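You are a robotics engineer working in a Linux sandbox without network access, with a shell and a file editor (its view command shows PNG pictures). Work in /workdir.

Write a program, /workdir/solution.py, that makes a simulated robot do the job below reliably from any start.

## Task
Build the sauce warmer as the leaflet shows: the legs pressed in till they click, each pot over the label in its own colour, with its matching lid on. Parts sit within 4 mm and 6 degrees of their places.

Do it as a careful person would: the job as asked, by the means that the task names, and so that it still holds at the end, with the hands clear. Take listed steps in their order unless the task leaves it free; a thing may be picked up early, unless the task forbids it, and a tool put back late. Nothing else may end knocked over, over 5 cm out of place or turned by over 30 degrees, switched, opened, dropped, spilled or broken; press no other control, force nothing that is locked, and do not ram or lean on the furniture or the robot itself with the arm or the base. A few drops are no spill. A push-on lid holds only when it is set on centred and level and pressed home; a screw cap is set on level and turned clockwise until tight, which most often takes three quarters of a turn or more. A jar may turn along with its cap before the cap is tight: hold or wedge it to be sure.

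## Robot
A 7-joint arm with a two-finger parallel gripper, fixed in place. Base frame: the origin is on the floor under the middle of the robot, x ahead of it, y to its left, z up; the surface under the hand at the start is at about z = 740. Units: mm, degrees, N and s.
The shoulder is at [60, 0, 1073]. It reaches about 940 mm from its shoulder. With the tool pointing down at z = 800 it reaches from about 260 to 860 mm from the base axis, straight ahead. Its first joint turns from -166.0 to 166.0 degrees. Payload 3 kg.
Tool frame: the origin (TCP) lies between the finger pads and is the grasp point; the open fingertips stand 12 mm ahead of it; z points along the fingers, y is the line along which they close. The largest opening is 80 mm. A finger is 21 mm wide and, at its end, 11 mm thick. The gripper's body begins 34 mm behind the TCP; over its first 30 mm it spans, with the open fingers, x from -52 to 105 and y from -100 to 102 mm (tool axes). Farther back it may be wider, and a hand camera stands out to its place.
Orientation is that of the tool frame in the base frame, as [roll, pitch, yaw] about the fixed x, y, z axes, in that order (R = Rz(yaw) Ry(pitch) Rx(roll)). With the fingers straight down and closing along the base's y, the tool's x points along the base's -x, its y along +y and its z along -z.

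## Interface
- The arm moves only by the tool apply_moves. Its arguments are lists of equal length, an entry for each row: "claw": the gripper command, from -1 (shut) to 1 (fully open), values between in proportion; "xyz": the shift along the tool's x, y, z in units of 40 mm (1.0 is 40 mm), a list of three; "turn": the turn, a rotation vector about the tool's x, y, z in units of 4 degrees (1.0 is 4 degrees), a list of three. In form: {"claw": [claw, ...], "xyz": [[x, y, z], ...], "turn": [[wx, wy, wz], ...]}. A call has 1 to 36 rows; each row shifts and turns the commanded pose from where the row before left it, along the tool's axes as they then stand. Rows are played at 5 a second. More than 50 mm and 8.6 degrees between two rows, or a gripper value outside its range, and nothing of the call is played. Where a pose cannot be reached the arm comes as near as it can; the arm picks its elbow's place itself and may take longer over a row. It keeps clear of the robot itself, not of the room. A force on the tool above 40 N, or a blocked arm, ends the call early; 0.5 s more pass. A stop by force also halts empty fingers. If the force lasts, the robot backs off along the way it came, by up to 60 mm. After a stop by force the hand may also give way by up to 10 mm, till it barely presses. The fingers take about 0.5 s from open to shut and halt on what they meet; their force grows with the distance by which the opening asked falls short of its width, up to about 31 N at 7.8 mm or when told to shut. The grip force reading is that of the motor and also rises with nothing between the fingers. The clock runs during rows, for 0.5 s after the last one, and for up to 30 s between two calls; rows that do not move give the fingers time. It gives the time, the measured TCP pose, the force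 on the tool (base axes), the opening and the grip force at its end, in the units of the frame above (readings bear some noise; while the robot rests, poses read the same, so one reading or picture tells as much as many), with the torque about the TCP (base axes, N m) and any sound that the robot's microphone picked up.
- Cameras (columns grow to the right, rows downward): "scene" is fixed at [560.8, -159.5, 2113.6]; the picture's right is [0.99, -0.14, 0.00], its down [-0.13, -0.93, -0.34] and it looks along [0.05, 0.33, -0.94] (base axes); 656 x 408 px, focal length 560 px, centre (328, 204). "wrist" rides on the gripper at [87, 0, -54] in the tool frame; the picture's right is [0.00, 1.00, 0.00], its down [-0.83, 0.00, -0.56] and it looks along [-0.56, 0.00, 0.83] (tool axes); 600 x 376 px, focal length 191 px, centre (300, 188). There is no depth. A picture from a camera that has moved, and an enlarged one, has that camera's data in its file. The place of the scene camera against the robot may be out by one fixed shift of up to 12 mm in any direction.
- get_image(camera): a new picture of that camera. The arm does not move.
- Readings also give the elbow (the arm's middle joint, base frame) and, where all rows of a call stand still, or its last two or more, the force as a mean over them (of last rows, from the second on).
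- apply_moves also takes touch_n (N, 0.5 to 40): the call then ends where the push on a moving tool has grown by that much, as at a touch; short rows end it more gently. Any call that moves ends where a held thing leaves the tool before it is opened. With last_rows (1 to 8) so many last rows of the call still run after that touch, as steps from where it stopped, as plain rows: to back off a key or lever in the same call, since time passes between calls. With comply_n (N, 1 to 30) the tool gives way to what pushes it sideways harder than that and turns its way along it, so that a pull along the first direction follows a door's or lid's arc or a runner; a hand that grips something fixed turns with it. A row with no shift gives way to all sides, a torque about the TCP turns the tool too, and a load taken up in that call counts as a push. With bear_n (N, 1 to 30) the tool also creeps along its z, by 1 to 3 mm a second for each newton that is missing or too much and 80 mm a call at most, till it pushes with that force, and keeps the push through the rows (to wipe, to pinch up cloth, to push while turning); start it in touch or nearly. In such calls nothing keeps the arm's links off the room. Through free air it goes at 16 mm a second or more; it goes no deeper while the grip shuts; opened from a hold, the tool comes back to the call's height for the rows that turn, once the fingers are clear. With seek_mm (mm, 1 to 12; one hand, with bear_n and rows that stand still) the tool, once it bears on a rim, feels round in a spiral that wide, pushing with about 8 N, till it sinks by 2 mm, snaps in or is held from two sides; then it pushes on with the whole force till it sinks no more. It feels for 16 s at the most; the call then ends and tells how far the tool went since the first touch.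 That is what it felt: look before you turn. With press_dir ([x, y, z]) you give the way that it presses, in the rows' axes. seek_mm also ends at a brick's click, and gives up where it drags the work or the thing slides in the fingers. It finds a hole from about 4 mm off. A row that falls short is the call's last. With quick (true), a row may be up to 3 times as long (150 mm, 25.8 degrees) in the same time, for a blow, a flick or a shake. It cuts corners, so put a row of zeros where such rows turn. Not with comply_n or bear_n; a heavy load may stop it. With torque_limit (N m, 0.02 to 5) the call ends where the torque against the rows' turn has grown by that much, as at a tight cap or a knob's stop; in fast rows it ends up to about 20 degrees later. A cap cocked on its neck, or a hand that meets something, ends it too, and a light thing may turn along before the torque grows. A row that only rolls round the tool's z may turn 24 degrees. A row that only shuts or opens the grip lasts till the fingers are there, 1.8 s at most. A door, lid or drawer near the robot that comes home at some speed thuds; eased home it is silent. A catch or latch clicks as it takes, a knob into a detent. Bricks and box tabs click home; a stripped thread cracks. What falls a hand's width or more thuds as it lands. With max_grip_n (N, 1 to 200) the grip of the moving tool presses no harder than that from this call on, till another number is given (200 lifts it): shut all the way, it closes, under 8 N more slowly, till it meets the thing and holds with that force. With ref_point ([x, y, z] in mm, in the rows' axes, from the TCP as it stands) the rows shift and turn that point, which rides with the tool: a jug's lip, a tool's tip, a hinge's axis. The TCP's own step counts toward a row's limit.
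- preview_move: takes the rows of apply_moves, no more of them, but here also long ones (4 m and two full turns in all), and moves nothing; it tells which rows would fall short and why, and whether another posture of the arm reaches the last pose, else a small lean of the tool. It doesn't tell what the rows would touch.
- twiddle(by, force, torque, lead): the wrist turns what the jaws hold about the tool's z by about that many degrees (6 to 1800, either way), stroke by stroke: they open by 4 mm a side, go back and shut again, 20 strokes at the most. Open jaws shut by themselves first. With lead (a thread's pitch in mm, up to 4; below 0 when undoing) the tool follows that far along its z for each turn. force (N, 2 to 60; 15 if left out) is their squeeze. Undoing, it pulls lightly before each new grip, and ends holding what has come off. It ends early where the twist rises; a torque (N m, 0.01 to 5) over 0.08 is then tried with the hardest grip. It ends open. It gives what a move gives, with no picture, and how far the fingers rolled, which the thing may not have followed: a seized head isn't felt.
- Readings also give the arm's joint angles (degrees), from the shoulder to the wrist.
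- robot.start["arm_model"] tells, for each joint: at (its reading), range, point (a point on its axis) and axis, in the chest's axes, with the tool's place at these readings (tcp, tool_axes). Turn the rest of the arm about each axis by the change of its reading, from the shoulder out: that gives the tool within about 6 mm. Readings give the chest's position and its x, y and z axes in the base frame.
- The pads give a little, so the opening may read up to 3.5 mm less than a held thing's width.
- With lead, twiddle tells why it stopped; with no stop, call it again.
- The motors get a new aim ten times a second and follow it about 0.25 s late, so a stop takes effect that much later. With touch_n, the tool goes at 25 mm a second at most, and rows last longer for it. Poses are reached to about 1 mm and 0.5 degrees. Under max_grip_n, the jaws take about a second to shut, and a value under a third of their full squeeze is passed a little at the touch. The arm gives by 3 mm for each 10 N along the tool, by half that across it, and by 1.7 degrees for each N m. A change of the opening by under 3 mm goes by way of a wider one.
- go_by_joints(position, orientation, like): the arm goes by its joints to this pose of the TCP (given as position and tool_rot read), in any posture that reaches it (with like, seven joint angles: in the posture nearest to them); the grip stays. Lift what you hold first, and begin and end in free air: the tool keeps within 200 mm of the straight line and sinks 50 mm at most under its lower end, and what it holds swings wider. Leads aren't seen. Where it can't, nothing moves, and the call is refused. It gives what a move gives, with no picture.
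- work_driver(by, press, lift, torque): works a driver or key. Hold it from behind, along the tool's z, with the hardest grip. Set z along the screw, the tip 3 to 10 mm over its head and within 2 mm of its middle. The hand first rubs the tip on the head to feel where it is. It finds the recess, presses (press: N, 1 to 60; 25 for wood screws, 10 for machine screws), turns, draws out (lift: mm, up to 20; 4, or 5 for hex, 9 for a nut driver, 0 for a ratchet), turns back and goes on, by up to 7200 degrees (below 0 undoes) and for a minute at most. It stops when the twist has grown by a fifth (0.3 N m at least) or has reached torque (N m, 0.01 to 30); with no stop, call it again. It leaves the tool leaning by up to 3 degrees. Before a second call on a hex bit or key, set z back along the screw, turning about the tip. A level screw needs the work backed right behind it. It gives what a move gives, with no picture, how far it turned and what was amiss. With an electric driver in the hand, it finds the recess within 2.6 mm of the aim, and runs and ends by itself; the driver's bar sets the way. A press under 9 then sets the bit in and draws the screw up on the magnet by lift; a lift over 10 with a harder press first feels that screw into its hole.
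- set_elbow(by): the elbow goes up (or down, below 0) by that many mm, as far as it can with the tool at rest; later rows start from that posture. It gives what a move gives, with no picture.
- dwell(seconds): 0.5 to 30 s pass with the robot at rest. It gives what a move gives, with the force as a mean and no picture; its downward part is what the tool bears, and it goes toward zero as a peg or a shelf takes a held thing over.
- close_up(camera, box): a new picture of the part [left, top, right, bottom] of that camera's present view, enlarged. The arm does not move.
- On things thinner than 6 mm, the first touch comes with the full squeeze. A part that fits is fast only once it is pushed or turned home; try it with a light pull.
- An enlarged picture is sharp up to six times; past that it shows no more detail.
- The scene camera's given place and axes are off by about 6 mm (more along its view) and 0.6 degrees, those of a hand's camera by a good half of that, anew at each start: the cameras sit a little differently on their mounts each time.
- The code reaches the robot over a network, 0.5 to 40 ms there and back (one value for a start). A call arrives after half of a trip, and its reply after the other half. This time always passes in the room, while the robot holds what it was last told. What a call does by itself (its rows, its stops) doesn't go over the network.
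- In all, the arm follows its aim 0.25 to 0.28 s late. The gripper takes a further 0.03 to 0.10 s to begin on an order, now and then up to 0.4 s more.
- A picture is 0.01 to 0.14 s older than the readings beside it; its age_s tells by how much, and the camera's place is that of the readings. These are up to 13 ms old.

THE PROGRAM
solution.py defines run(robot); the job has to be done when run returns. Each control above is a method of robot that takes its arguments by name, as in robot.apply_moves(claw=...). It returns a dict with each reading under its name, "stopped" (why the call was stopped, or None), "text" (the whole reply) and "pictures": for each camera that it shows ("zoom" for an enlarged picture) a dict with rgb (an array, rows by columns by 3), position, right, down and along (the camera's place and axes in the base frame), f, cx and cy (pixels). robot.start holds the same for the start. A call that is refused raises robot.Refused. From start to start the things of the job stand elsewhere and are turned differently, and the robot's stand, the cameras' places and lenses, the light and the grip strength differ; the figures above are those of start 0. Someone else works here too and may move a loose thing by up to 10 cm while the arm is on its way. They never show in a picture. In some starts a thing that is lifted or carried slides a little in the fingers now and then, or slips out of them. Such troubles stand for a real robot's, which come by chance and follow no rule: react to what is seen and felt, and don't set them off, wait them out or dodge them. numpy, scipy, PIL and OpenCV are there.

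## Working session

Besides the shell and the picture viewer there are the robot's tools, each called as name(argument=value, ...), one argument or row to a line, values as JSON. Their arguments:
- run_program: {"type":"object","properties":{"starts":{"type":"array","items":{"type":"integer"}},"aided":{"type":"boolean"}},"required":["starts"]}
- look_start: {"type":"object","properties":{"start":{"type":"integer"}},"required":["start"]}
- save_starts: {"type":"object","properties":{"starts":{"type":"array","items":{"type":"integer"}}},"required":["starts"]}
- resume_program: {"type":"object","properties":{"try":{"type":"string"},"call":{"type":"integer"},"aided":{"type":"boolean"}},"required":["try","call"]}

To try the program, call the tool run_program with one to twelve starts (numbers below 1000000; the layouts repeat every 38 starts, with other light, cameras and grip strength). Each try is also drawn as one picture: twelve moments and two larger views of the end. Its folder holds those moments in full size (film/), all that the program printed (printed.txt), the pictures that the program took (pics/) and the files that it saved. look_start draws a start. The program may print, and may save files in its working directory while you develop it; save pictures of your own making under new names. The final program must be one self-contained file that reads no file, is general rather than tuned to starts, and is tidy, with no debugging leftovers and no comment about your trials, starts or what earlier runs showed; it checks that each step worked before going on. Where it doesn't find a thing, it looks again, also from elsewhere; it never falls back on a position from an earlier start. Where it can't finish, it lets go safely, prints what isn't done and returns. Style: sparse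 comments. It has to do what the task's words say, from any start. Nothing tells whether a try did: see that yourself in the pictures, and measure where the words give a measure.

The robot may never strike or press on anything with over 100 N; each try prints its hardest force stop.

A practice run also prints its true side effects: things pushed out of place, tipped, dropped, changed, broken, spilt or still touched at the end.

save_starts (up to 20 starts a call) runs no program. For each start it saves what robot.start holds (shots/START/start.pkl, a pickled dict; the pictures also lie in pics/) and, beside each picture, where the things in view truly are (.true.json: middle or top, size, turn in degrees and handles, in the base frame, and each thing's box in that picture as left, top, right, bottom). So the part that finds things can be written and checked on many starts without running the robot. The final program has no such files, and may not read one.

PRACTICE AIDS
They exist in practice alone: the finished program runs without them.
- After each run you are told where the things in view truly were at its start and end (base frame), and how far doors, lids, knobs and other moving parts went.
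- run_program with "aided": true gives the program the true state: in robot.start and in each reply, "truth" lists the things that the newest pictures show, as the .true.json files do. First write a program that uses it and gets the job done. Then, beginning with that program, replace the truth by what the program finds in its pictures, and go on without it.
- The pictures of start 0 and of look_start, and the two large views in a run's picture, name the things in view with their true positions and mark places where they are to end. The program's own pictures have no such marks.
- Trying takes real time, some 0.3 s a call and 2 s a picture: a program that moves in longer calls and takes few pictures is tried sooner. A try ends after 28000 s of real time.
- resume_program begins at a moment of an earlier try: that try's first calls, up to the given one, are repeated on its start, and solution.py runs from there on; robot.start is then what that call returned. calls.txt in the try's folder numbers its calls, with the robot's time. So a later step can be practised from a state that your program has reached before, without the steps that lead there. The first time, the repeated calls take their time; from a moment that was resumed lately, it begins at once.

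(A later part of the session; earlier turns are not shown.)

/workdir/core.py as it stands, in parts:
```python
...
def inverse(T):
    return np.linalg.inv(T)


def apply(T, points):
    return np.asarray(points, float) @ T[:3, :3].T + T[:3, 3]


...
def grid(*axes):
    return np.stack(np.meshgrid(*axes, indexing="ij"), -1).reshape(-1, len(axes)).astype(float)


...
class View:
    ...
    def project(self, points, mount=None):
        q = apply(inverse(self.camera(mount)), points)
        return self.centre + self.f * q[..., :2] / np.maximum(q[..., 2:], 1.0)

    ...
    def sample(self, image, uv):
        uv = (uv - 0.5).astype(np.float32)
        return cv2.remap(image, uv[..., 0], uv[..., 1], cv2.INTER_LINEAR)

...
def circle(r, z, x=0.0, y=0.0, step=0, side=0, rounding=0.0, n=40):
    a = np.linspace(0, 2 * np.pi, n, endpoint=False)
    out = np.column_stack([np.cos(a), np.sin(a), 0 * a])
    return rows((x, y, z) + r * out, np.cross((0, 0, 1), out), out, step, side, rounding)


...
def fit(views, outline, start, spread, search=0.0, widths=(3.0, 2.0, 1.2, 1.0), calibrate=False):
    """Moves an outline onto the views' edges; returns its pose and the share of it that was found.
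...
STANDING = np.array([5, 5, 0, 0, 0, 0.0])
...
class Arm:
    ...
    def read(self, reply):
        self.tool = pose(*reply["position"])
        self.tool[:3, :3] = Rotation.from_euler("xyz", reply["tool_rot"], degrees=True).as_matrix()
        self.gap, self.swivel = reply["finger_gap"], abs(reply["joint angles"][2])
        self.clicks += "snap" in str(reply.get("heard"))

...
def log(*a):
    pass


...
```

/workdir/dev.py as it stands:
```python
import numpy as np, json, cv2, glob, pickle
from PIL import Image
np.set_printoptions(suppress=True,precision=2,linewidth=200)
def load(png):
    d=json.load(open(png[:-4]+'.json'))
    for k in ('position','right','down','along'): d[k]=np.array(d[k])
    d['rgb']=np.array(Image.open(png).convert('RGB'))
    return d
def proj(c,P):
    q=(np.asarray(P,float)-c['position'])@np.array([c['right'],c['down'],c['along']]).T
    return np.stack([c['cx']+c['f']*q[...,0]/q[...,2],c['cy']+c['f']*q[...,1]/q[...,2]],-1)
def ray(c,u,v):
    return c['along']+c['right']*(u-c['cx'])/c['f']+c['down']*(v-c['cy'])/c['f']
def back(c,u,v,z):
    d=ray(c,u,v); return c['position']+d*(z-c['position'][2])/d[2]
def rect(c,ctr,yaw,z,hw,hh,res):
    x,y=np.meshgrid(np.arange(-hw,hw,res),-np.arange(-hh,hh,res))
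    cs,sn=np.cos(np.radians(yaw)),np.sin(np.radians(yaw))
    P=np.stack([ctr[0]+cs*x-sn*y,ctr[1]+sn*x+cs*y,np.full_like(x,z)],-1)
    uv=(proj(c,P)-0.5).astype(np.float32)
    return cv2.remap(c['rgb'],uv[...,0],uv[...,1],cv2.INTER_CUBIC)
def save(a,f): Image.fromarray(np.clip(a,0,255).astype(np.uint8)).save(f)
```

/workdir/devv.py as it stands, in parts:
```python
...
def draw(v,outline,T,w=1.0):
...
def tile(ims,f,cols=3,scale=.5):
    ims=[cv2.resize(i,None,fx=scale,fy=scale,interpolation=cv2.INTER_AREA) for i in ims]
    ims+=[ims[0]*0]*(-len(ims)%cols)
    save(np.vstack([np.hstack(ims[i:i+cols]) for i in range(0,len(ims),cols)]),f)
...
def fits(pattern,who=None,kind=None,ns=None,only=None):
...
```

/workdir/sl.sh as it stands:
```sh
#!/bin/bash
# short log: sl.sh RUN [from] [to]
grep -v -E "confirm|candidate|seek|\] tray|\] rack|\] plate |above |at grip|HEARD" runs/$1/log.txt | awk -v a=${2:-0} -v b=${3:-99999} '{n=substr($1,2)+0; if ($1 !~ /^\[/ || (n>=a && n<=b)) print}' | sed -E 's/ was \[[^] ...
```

```bash
cd /workdir && ./sl.sh 034_start68 60 100 | grep -v -E "\] (legs|warmer) "; echo; ./sl.sh 034_start68 444 545 | grep -v -E "\] (legs|warmer) "; echo; ./sl.sh 034_start69 692 790 | grep -v -E "\] (legs|warmer) "; echo;  ./sl.sh 034_start71 315 370 | grep -v -E "\] (legs|warmer) "; echo;  ./sl.sh 034_start94 459 560 | grep -v -E "\] (legs|warmer) "
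```

```text
[60 98s] TRUTH tealight [427.0, 297.0, 748.0] yaw 48.00 tilt 180 tcp [467.9 390.8 812.3]
[60 98s] DROP tealight 5 of 9 [458.88 363.49 813. ]
[60 98s] SETBACK dropped on purpose
[77 121s] suspect tealight 0.90 [421.26 298.15] 742.00
[84 135s] hunt tealight 0.87 [426.94 296.7 747.43] 2.10 -152.26
[84 135s] grip tealight 1.02 tilt -2.07 [391.63 2.15] 52
[86 140s] pin tealight 0.70 [427.3 296.59 739.43] [ 0.11 -0.25] -167.90
[90 144s] pin tealight 0.75 [427.06 296.92 739.43] [-0.24 0.33] -167.90
[95 150s] hold tealight 0.91 [-0.35 0.04 0.43] [0. 0.72 0. ]
[99 154s] set tealight True [-0.09 -0.82 -0.42] False

[444 645s] TRUTH red pot lid [537.0, 343.0, 755.0] yaw -128.00 tilt 136 tcp [526.7 331.3 921.1]
[444 645s] DROP red lid 9 of 14 [547.39 313.52 895.5 ]
[444 645s] SETBACK dropped on purpose
[462 668s] suspect red lid 0.75 [543.02 341.84] 742.00
[469 681s] hunt red lid 0.53 [536.37 343.83 751.54] 139.17 -158.93
[469 681s] suspect red lid 0.39 [297.93 461.66] 762.00
[476 696s] hunt red lid 0.22 [299.97 471.68 765.39] 26.99 -21.10
[476 696s] suspect red lid 0.39 [447.88 432.67] 845.00
[483 711s] hunt red lid 0.29 [449.59 437.08 855.6 ] 29.69 50.11
[490 726s] hunt red lid 0.51 [469.84 389.63 845.87] 171.12 35.65
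[490 726s] SETBACK there is no room to stand the red lid up
[509 756s] suspect red lid 0.38 [378.17 479.16] 845.00
[515 767s] hunt red lid 0.26 [378.24 477.28 842.45] 157.27 -112.90
[515 767s] suspect red lid 0.38 [348.32 431.17] 762.00
[521 781s] hunt red lid 0.22 [352.14 432.87 756.69] 14.27 -120.00
[521 781s] suspect red lid 0.38 [413.36 388.68] 762.00
[527 796s] hunt red lid 0.20 [413.31 393.79 761.87] 21.30 117.18
[533 810s] hunt red lid 0.51 [467.06 387.47 845.84] 178.41 -82.05
[533 810s] grip red lid 9.87 tilt -0.00 [474.15 -24.35] 69
[539 823s] side grip [0.05 0.77 0. ] gap 56.70
[539 823s] SETBACK the red lid wasn't gripped

[692 1241s] TRUTH black pot lid [385.0, 495.0, 860.0] yaw -90.00 tilt 0 tcp [443.6 482.5 917.7]
[692 1241s] DROP black lid 13 of 9 [412.7 486.96 917.16]
[692 1241s] SETBACK dropped on purpose
[709 1263s] suspect black lid 0.75 [511.33 374.73] 742.00
[715 1274s] hunt black lid 0.33 [522.86 383.57 759.49] 173.59 -34.11
[715 1274s] suspect black lid 0.72 [461.72 448.61] 742.00
[721 1291s] hunt black lid 0.28 [475.3 457.92 749.16] 133.17 -99.49
[721 1291s] suspect black lid 0.71 [405.55 497.14] 762.00
[727 1308s] hunt black lid 0.38 [402.88 485.27 773.07] 31.84 -27.08
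[734 1324s] hunt black lid 0.46 [447.36 482.26 845.21] 160.50 85.93
[743 1344s] suspect black lid 0.55 [562.04 404.82] 742.00
[751 1360s] hunt black lid 0.30 [552.9 411.7 757.35] 38.50 71.58
[751 1360s] suspect black lid 0.54 [426.11 581.8 ] 742.00
[758 1379s] hunt black lid 0.25 [421.97 586.96 765.13] 36.66 35.62
[758 1379s] suspect black lid 0.53 [416.99 363.96] 845.00
[765 1399s] hunt black lid 0.28 [438.59 367.34 861.02] 124.81 -147.23
[771 1417s] hunt black lid 0.47 [446.24 478.94 850.93] 165.49 130.19
[771 1417s] SETBACK no black lid was found
[788 1442s] suspect black lid 0.50 [521.9 429.44] 742.00

[315 451s] TRUTH red sauce pot [673.0, 309.0, 769.0] yaw -8.00 tilt 87 tcp [577.5 311.1 930.8]
[315 451s] DROP red pot 13 of 14 [614.2 271.84 920.5 ]
[315 451s] SETBACK dropped on purpose
[316 452s] TRUTH red sauce pot [667.0, 311.0, 767.0] yaw -13.00 tilt 82 tcp [577.5 311.1 930.4]
[332 474s] suspect red pot 0.69 [667.94 307.56] 742.00
[339 487s] hunt red pot 0.63 [666.02 311.08 766.04] 82.15 72.35
[339 487s] SETBACK there is no room to stand the red pot up
[355 516s] suspect red pot 0.69 [667.61 306.66] 742.00
[362 528s] hunt red pot 0.64 [666.37 310.83 766.35] 81.96 72.92
[362 528s] SETBACK there is no room to stand the red pot up

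[459 641s] TRUTH black sauce pot [587.0, 493.0, 765.0] yaw 159.00 tilt 0 tcp [523.3 487.3 929.6]
[459 641s] DROP black pot 14 of 16 [557.09 488.85 921.84]
[459 641s] SETBACK dropped on purpose
[475 662s] suspect black pot 0.60 [456.43 506.74] 742.00
[483 675s] hunt black pot 0.22 [434.62 512.09 786.18] 142.36 -139.44
[483 675s] suspect black pot 0.49 [432.9 476.05] 762.00
[491 699s] hunt black pot 0.42 [429.8 461.71 781.81] 86.22 -130.04
[491 699s] suspect black pot 0.49 [494.71 424.04] 742.00
[499 717s] hunt black pot 0.38 [493.86 405.73 759.2 ] 87.83 -130.07
[507 740s] hunt black pot 0.42 [480.26 481.31 814.29] 162.91 104.62
[519 770s] suspect black pot 0.48 [525.11 463.65] 742.00
[527 785s] hunt black pot 0.25 [519.35 480.87 805.08] 22.09 -107.59
[527 785s] suspect black pot 0.44 [555.93 369.95] 742.00
[535 809s] hunt black pot 0.29 [544.07 363.2 778.23] 176.18 -46.06
[535 809s] suspect black pot 0.38 [384.6 498.28] 762.00
[544 832s] hunt black pot 0.43 [384.78 499.5 770.61] 98.83 -127.05
[551 850s] hunt black pot 0.33 [477.79 483.68 812.75] 157.74 115.27
[551 850s] SETBACK no black pot was found
```

```bash
cd /workdir && cat > t_tea.py <<'EOF'
from devv import *
import sys
ims=[]
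def crop(v,T):
    uv=v.project(apply(T,circle(24,16)[:,:3])); a,b=np.clip(uv.min(0),0,None).astype(int),uv.max(0).astype(int)
    im=np.clip(v.raw*v.eye.gain,0,255).astype(np.uint8)[a[1]:b[1],a[0]:b[0]]
    return cv2.resize(im,(200,200),interpolation=cv2.INTER_CUBIC)
for d in sys.argv[1:]:
    F=list(fits('runs/'+d,who='pin_down',kind='tealight')); print(d,[(f['n'],round(f['out'][1],2)) for f in F])
    r=[crop(f['V'][0],f['out'][0]) for f in F][:9]; ims+=r+[r[0]*0]*(9-len(r))
tile(ims,'tmp/h.png',9,.8)
EOF
python3 t_tea.py 034_start68 034_start94 034_start69 034_start71 034_start74
```

```text
034_start68 [(32, 0.95), (35, 0.08), (54, 0.75), (57, 0.57), (86, 0.7), (90, 0.75), (102, 0.68), (104, 0.9), (108, 0.63), (137, 0.82), (141, 0.73), (154, 0.42), (156, 0.78), (160, 0.67), (183, 0.48), (188, 0.42), (202, 0.5)]
034_start94 [(31, 0.97), (35, 0.7), (61, 0.45), (66, 0.65), (79, 0.68), (81, 0.7), (84, 0.75), (106, 0.77), (109, 0.67), (120, 0.72), (122, 0.85), (127, 0.37), (147, 0.9), (152, 0.58), (185, 0.42), (188, 0.68), (191, 0.76), (195, 0.97), (266, 0.78)]
034_start69 [(39, 0.78), (42, 0.7), (65, 0.62), (69, 0.52), (82, 0.42), (84, 0.8), (88, 0.5), (100, 0.67), (102, 1.0), (106, 0.68), (128, 0.83), (132, 0.67), (147, 0.47)]
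034_start71 [(33, 0.85), (36, 0.62), (60, 0.68), (64, 0.49), (104, 0.73), (106, 0.68), (109, 0.48), (123, 0.45), (125, 0.73), (129, 0.62), (141, 0.42), (143, 0.83), (147, 0.7), (173, 0.83), (177, 0.77), (190, 0.6)]
034_start74 [(32, 0.82), (35, 0.47), (57, 0.75), (62, 0.59), (81, 0.47), (83, 0.63), (87, 0.63), (100, 0.45), (102, 0.62), (107, 0.47), (123, 0.45)]
```

View /workdir/tmp/h.png

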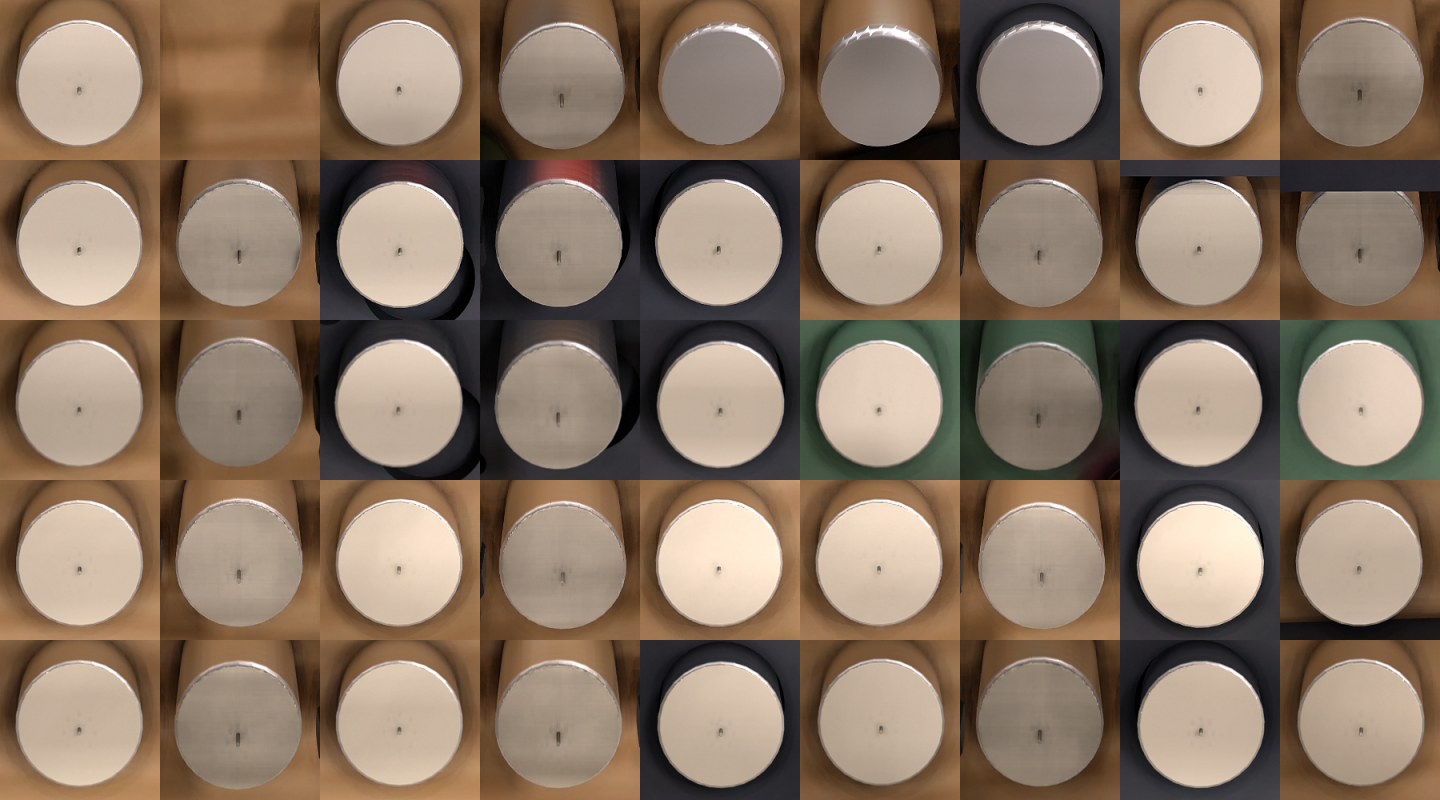

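```bash
cd /workdir && cat > t_pin.py <<'EOF'
import re,glob,sys,numpy as np
A={}
for d in sorted(sum((glob.glob(f'runs/{p}*') for p in sys.argv[1:]),[])):
    try: L=open(d+'/log.txt').read().splitlines()
    except FileNotFoundError: continue
    for l in L:
        m=re.match(r'\[(\d+) \d+s\] (pin|hold|warmer|inspect|confirm|calibrated) ?(?:\w+ )??(tealight|leg|plate|pot|lid|) ?([\d.]+) ',l)
        if m: A.setdefault((m[2],m[3]),[]).append(float(m[4]))
for k,v in sorted(A.items()): print(k,len(v),np.sort(v)[:22].tolist(),'median',np.median(v))
EOF
python3 t_pin.py 029 030 031 032 033 034; cat > t_wick.py <<'EOF'
from devv import *
import sys
def wick(v,T):
    uv=v.project(apply(T,grid(*[np.arange(-5,5.1,0.3)]*2,(16.5,))))[None]
    light=v.sample(v.raw,uv).mean(-1)
    return 1-light.min()/np.median(light)
R=[]
for p in sys.argv[1:]:
  for f in fits('runs/'+p+'*',who='pin_down',kind='tealight'):
    if f['out'][1]>.3: R.append((round(float(wick(f['V'][0],f['out'][0])),3),f['run'][5:],f['n']))
R.sort(); print(len(R),R[:16],R[len(R)//2])
EOF
python3 t_wick.py 031 032 034; python3 t_slide.py 03 | grep -i -E "left|slip" | head -20
```

```text
('calibrated', '') 59 [0.04, 0.04, 0.04, 0.04, 0.04, 0.04, 0.04, 0.04, 0.05, 0.05, 0.05, 0.05, 0.05, 0.05, 0.05, 0.05, 0.05, 0.05, 0.06, 0.06, 0.95, 0.95] median 0.97
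('confirm', 'lid') 495 [0.47, 0.56, 0.58, 0.61, 0.62, 0.62, 0.62, 0.62, 0.62, 0.63, 0.63, 0.63, 0.63, 0.63, 0.64, 0.64, 0.65, 0.65, 0.65, 0.65, 0.65, 0.65] median 0.8
('confirm', 'plate') 93 [0.3, 0.8, 0.83, 0.84, 0.84, 0.84, 0.84, 0.85, 0.85, 0.85, 0.86, 0.86, 0.86, 0.86, 0.87, 0.87, 0.88, 0.89, 0.89, 0.89, 0.9, 0.92] median 0.97
('confirm', 'pot') 408 [0.52, 0.57, 0.57, 0.58, 0.59, 0.6, 0.6, 0.61, 0.61, 0.61, 0.62, 0.62, 0.62, 0.62, 0.62, 0.62, 0.62, 0.62, 0.63, 0.63, 0.63, 0.63] median 0.73
('confirm', 'tealight') 50 [0.88, 0.92, 0.93, 0.94, 0.95, 0.96, 0.97, 0.97, 0.97, 0.97, 0.97, 0.97, 0.98, 0.98, 0.98, 0.99, 0.99, 0.99, 0.99, 0.99, 0.99, 0.99] median 1.0
('hold', 'leg') 171 [0.25, 0.29, 0.41, 0.47, 0.52, 0.58, 0.66, 0.66, 0.66, 0.67, 0.67, 0.67, 0.68, 0.68, 0.68, 0.69, 0.69, 0.69, 0.7, 0.71, 0.72, 0.72] median 0.85
('hold', 'lid') 103 [0.69, 0.69, 0.7, 0.7, 0.73, 0.74, 0.74, 0.75, 0.75, 0.75, 0.76, 0.76, 0.76, 0.76, 0.76, 0.77, 0.77, 0.77, 0.77, 0.78, 0.78, 0.78] median 0.81
('hold', 'plate') 40 [0.86, 0.87, 0.87, 0.87, 0.88, 0.88, 0.88, 0.88, 0.88, 0.89, 0.89, 0.9, 0.9, 0.9, 0.91, 0.91, 0.92, 0.92, 0.92, 0.92, 0.92, 0.92] median 0.92
('hold', 'pot') 105 [0.73, 0.76, 0.76, 0.77, 0.77, 0.78, 0.78, 0.78, 0.79, 0.79, 0.79, 0.79, 0.79, 0.8, 0.8, 0.8, 0.8, 0.8, 0.8, 0.8, 0.81, 0.81] median 0.86
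('hold', 'tealight') 129 [0.59, 0.6, 0.62, 0.63, 0.66, 0.7, 0.73, 0.75, 0.79, 0.8, 0.81, 0.81, 0.81, 0.81, 0.81, 0.82, 0.82, 0.82, 0.82, 0.82, 0.82, 0.82] median 0.89
('inspect', 'lid') 81 [0.54, 0.56, 0.57, 0.57, 0.59, 0.6, 0.6, 0.61, 0.61, 0.62, 0.62, 0.62, 0.62, 0.63, 0.63, 0.63, 0.63, 0.64, 0.64, 0.65, 0.65, 0.65] median 0.7
('pin', 'leg') 318 [0.17, 0.19, 0.2, 0.21, 0.52, 0.71, 0.72, 0.75, 0.76, 0.76, 0.77, 0.77, 0.77, 0.77, 0.77, 0.78, 0.78, 0.78, 0.78, 0.78, 0.78, 0.78] median 0.84
('pin', 'lid') 322 [0.37, 0.51, 0.53, 0.54, 0.54, 0.54, 0.57, 0.57, 0.57, 0.58, 0.58, 0.58, 0.6, 0.62, 0.62, 0.62, 0.62, 0.63, 0.63, 0.63, 0.64, 0.64] median 0.79
('pin', 'plate') 111 [0.55, 0.59, 0.62, 0.65, 0.68, 0.69, 0.73, 0.76, 0.77, 0.77, 0.81, 0.82, 0.84, 0.84, 0.84, 0.84, 0.85, 0.85, 0.85, 0.85, 0.85, 0.86] median 0.92
('pin', 'pot') 470 [0.07, 0.08, 0.08, 0.09, 0.13, 0.2, 0.4, 0.46, 0.52, 0.54, 0.55, 0.55, 0.56, 0.56, 0.58, 0.58, 0.58, 0.58, 0.59, 0.59, 0.59, 0.59] median 0.84
('pin', 'tealight') 417 [0.08, 0.1, 0.23, 0.25, 0.26, 0.28, 0.32, 0.37, 0.38, 0.4, 0.4, 0.4, 0.4, 0.4, 0.4, 0.42, 0.42, 0.42, 0.42, 0.42, 0.42, 0.42] median 0.67
('warmer', '') 633 [0.2, 0.5, 0.51, 0.6, 0.61, 0.61, 0.63, 0.64, 0.65, 0.65, 0.65, 0.66, 0.66, 0.67, 0.67, 0.67, 0.67, 0.68, 0.68, 0.68, 0.68, 0.69] median 0.91
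270 [(0.013, '034_start94', 185), (0.033, '034_start68', 86), (0.033, '034_start68', 102), (0.041, '034_start94', 191), (0.061, '034_start94', 188), (0.085, '034_start68', 90), (0.14, '034_start94', 195), (0.227, '034_start94', 266), (0.414, '034_start71', 64), (0.436, '032_start60', 38), (0.449, '032_start60', 70), (0.49, '031_start53', 49), (0.491, '032_start61', 69), (0.494, '034_start71', 109), (0.498, '034_start69', 102), (0.503, '031_start40', 49)] (0.671, '031_start51', 62)
031_start40 218 black sauce pot moved [-5.7  0.5 34.1] tilt 0 -> 0 hand tilt 8 after 0.0..2.0s went [-0.5 -0.8 34.6] gap 0.2 stopped in row 4: the held thing left the tool; th 
031_start47 193 red sauce pot moved [-0.7  2.7 34.7] tilt 0 -> 0 hand tilt 0 after 0.0..2.1s went [ 0.4  0.1 34.7] gap 0.0 stopped in row 4: the held thing left the tool; th 
032_start57 220 pink sauce pot moved [-34.7 -46.2  52.3] tilt 0 -> 82 hand tilt 0 after 1.3..3.6s went [-119.   123.9   53.9] gap 0.0 stopped in row 8: the held thing left the tool; th 
034_start71 287 red sauce pot moved [ 1.1 -1.  34.6] tilt 0 -> 0 hand tilt 0 after 0.0..2.1s went [ 0.8  0.2 34.6] gap 0.0 stopped in row 4: the held thing left the tool; th 
```

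```bash
cd /workdir && grep -h calibrated runs/029_start4[02]/log.txt runs/030*/log.txt | head -3; cat > t_low.py <<'EOF'
from devv import *
import sys
ims=[]
for p in sys.argv[1:]:
  for f in fits('runs/'+p+'*',who='pin_down',kind='tealight',only=lambda f:f['out'][1]<.405):
    print(f['run'][5:],f['n'],round(f['out'][1],2),end='; '); v=f['V'][0]; im=draw(v,f['outline'],f['out'][0])
    uv=2*v.project(apply(f['out'][0],circle(23,16)[:,:3])); a,b=np.clip(uv.min(0),0,None).astype(int),uv.max(0).astype(int)
    ims.append(cv2.resize(im[a[1]:b[1],a[0]:b[0]],(360,360)))
tile(ims[:12],'tmp/h.png',4,1)
EOF
python3 t_low.py 031 032 033 034
```

```text
[24 35s] calibrated 0.97 [ 4.8   3.04  2.62  0.22  0.08 -0.08] [521.34 351.24 762.  ] -52.45
[24 36s] calibrated 0.99 [-0.18 -1.35 -4.27  0.2  -0.06 -0.02] [311.1  396.49 762.  ] -45.12
031_start52 216 0.23; 031_start52 305 0.4; 031_start52 460 0.32; 031_start52 490 0.25; 031_start52 526 0.28; 031_start54 68 0.1; 032_start45 55 0.4; 032_start57 64 0.4; 032_start57 83 0.4; 033_start69 100 0.38; 033_start69 138 0.4; 033_start71 82 0.26; 034_start68 35 0.08; 034_start94 127 0.37; grep: runs/030*/log.txt: No such file or directory
```

View /workdir/tmp/h.png

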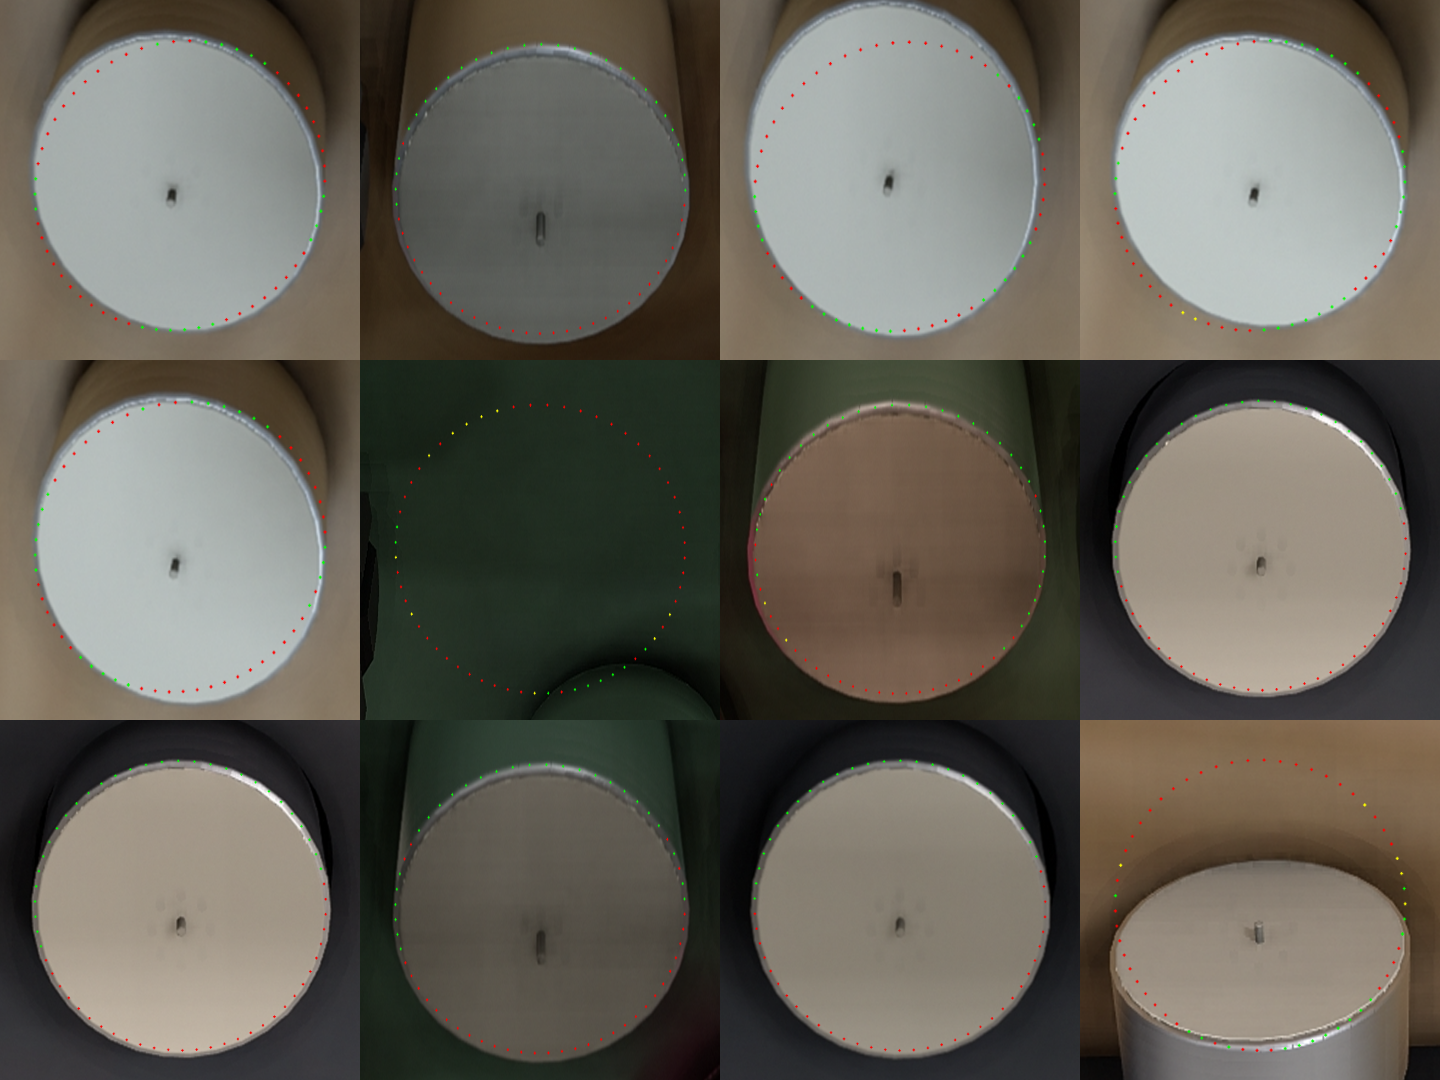

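```bash
cd /workdir && cat > t_tr.py <<'EOF'
from devv import *
import sys,itertools
F=[]
for p in ('032','031_start4','031_start5[01346]'):
    for i,f in enumerate(fits('runs/'+p+'*',who='pin_down',kind='tealight',only=lambda f:f['out'][1]>.36)):
        if i%2==0: F.append(f)
print(len(F))
C={'r18.55':circle(18.55,16,n=60),'r18.7':circle(18.7,16,n=60),'r18.8':circle(18.8,16,n=60),'r18.9':circle(18.9,16,n=60),'r18.7 16.3':circle(18.7,16.3,n=60),'r18.6 16.6':circle(18.6,16.6,n=60),
 'nf':np.vstack([circle(18.75,16,n=60,side=-1),circle(18.75,15.5,n=60,side=1)]),'nf2':np.vstack([circle(18.65,16.2,n=60,side=-1),circle(18.65,15.4,n=60,side=1)]),
 'nf3':np.vstack([circle(18.75,16,n=60,side=-1),circle(18.75,15.2,n=60,side=1)])}
for k,o in C.items():
    R=[fit(f['V'],o,f['out'][0],STANDING,2) for f in F]; v=np.array([r[1] for r in R])
    print(k,np.percentile(v,[0,5,25,50]).round(2))
EOF
OMP_NUM_THREADS=1 python3 t_tr.py
```

```text
83
r18.55 [0.38 0.43 0.6  0.65]
r18.7 [0.42 0.54 0.65 0.73]
r18.8 [0.43 0.63 0.78 0.95]
r18.9 [0.4  0.7  0.88 0.97]
r18.7 16.3 [0.43 0.6  0.72 0.83]
r18.6 16.6 [0.45 0.52 0.66 0.73]
nf [0.41 0.72 0.85 0.95]
nf2 [0.4  0.75 0.82 0.88]
nf3 [0.35 0.78 0.88 0.95]
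```

```bash
cd /workdir && python3 - <<'EOF'
s=open('t_tr.py').read()
a=s.index("C={"); b=s.index("for k,o in")
s=s[:a]+"""nf=lambda r,z1,z2:np.vstack([circle(r,z1,n=60,side=-1),circle(r,z2,n=60,side=1)])
C={a:nf(*a) for a in [(18.85,16,16),(18.95,16,16),(18.85,16,15.6),(18.85,16,15.3),(18.8,16.2,15.5),(18.9,16,15.6),(18.9,15.8,15.4),(18.95,15.7,15.4)]}
"""+s[b:]+"""    print('    ',[(f['run'][5:],f['n']) for f,x in zip(F,v) if x<.55], 'shift',np.mean([(inverse(f['V'][0].tool)[:3,:3]@(r[0]-f['out'][0])[:3,3]) for f,r in zip(F,R)],0).round(2))
"""
open('t_tr.py','w').write(s)
EOF
OMP_NUM_THREADS=1 python3 t_tr.py
```

```text
83
(18.85, 16, 16) [0.43 0.64 0.83 0.97]
     [('032_start45', 55), ('031_start51', 156)] shift [ 0.02 -0.21  0.  ]
(18.95, 16, 16) [0.35 0.74 0.92 0.97]
     [('031_start51', 156)] shift [ 0.04 -0.24  0.  ]
(18.85, 16, 15.6) [0.4  0.78 0.92 0.97]
     [('031_start51', 156)] shift [-0.07 -0.23  0.  ]
(18.85, 16, 15.3) [0.37 0.84 0.92 0.97]
     [('031_start51', 156)] shift [-0.17 -0.25  0.  ]
(18.8, 16.2, 15.5) [0.43 0.86 0.92 0.97]
     [('031_start51', 156)] shift [ 0.02 -0.25  0.  ]
(18.9, 16, 15.6) [0.36 0.82 0.92 0.97]
     [('031_start51', 156)] shift [-0.07 -0.25  0.  ]
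(18.9, 15.8, 15.4) [0.39 0.75 0.91 0.97]
     [('031_start51', 156)] shift [-0.26 -0.23  0.  ]
(18.95, 15.7, 15.4) [0.39 0.7  0.91 0.97]
     [('031_start51', 156)] shift [-0.32 -0.23  0.  ]
```

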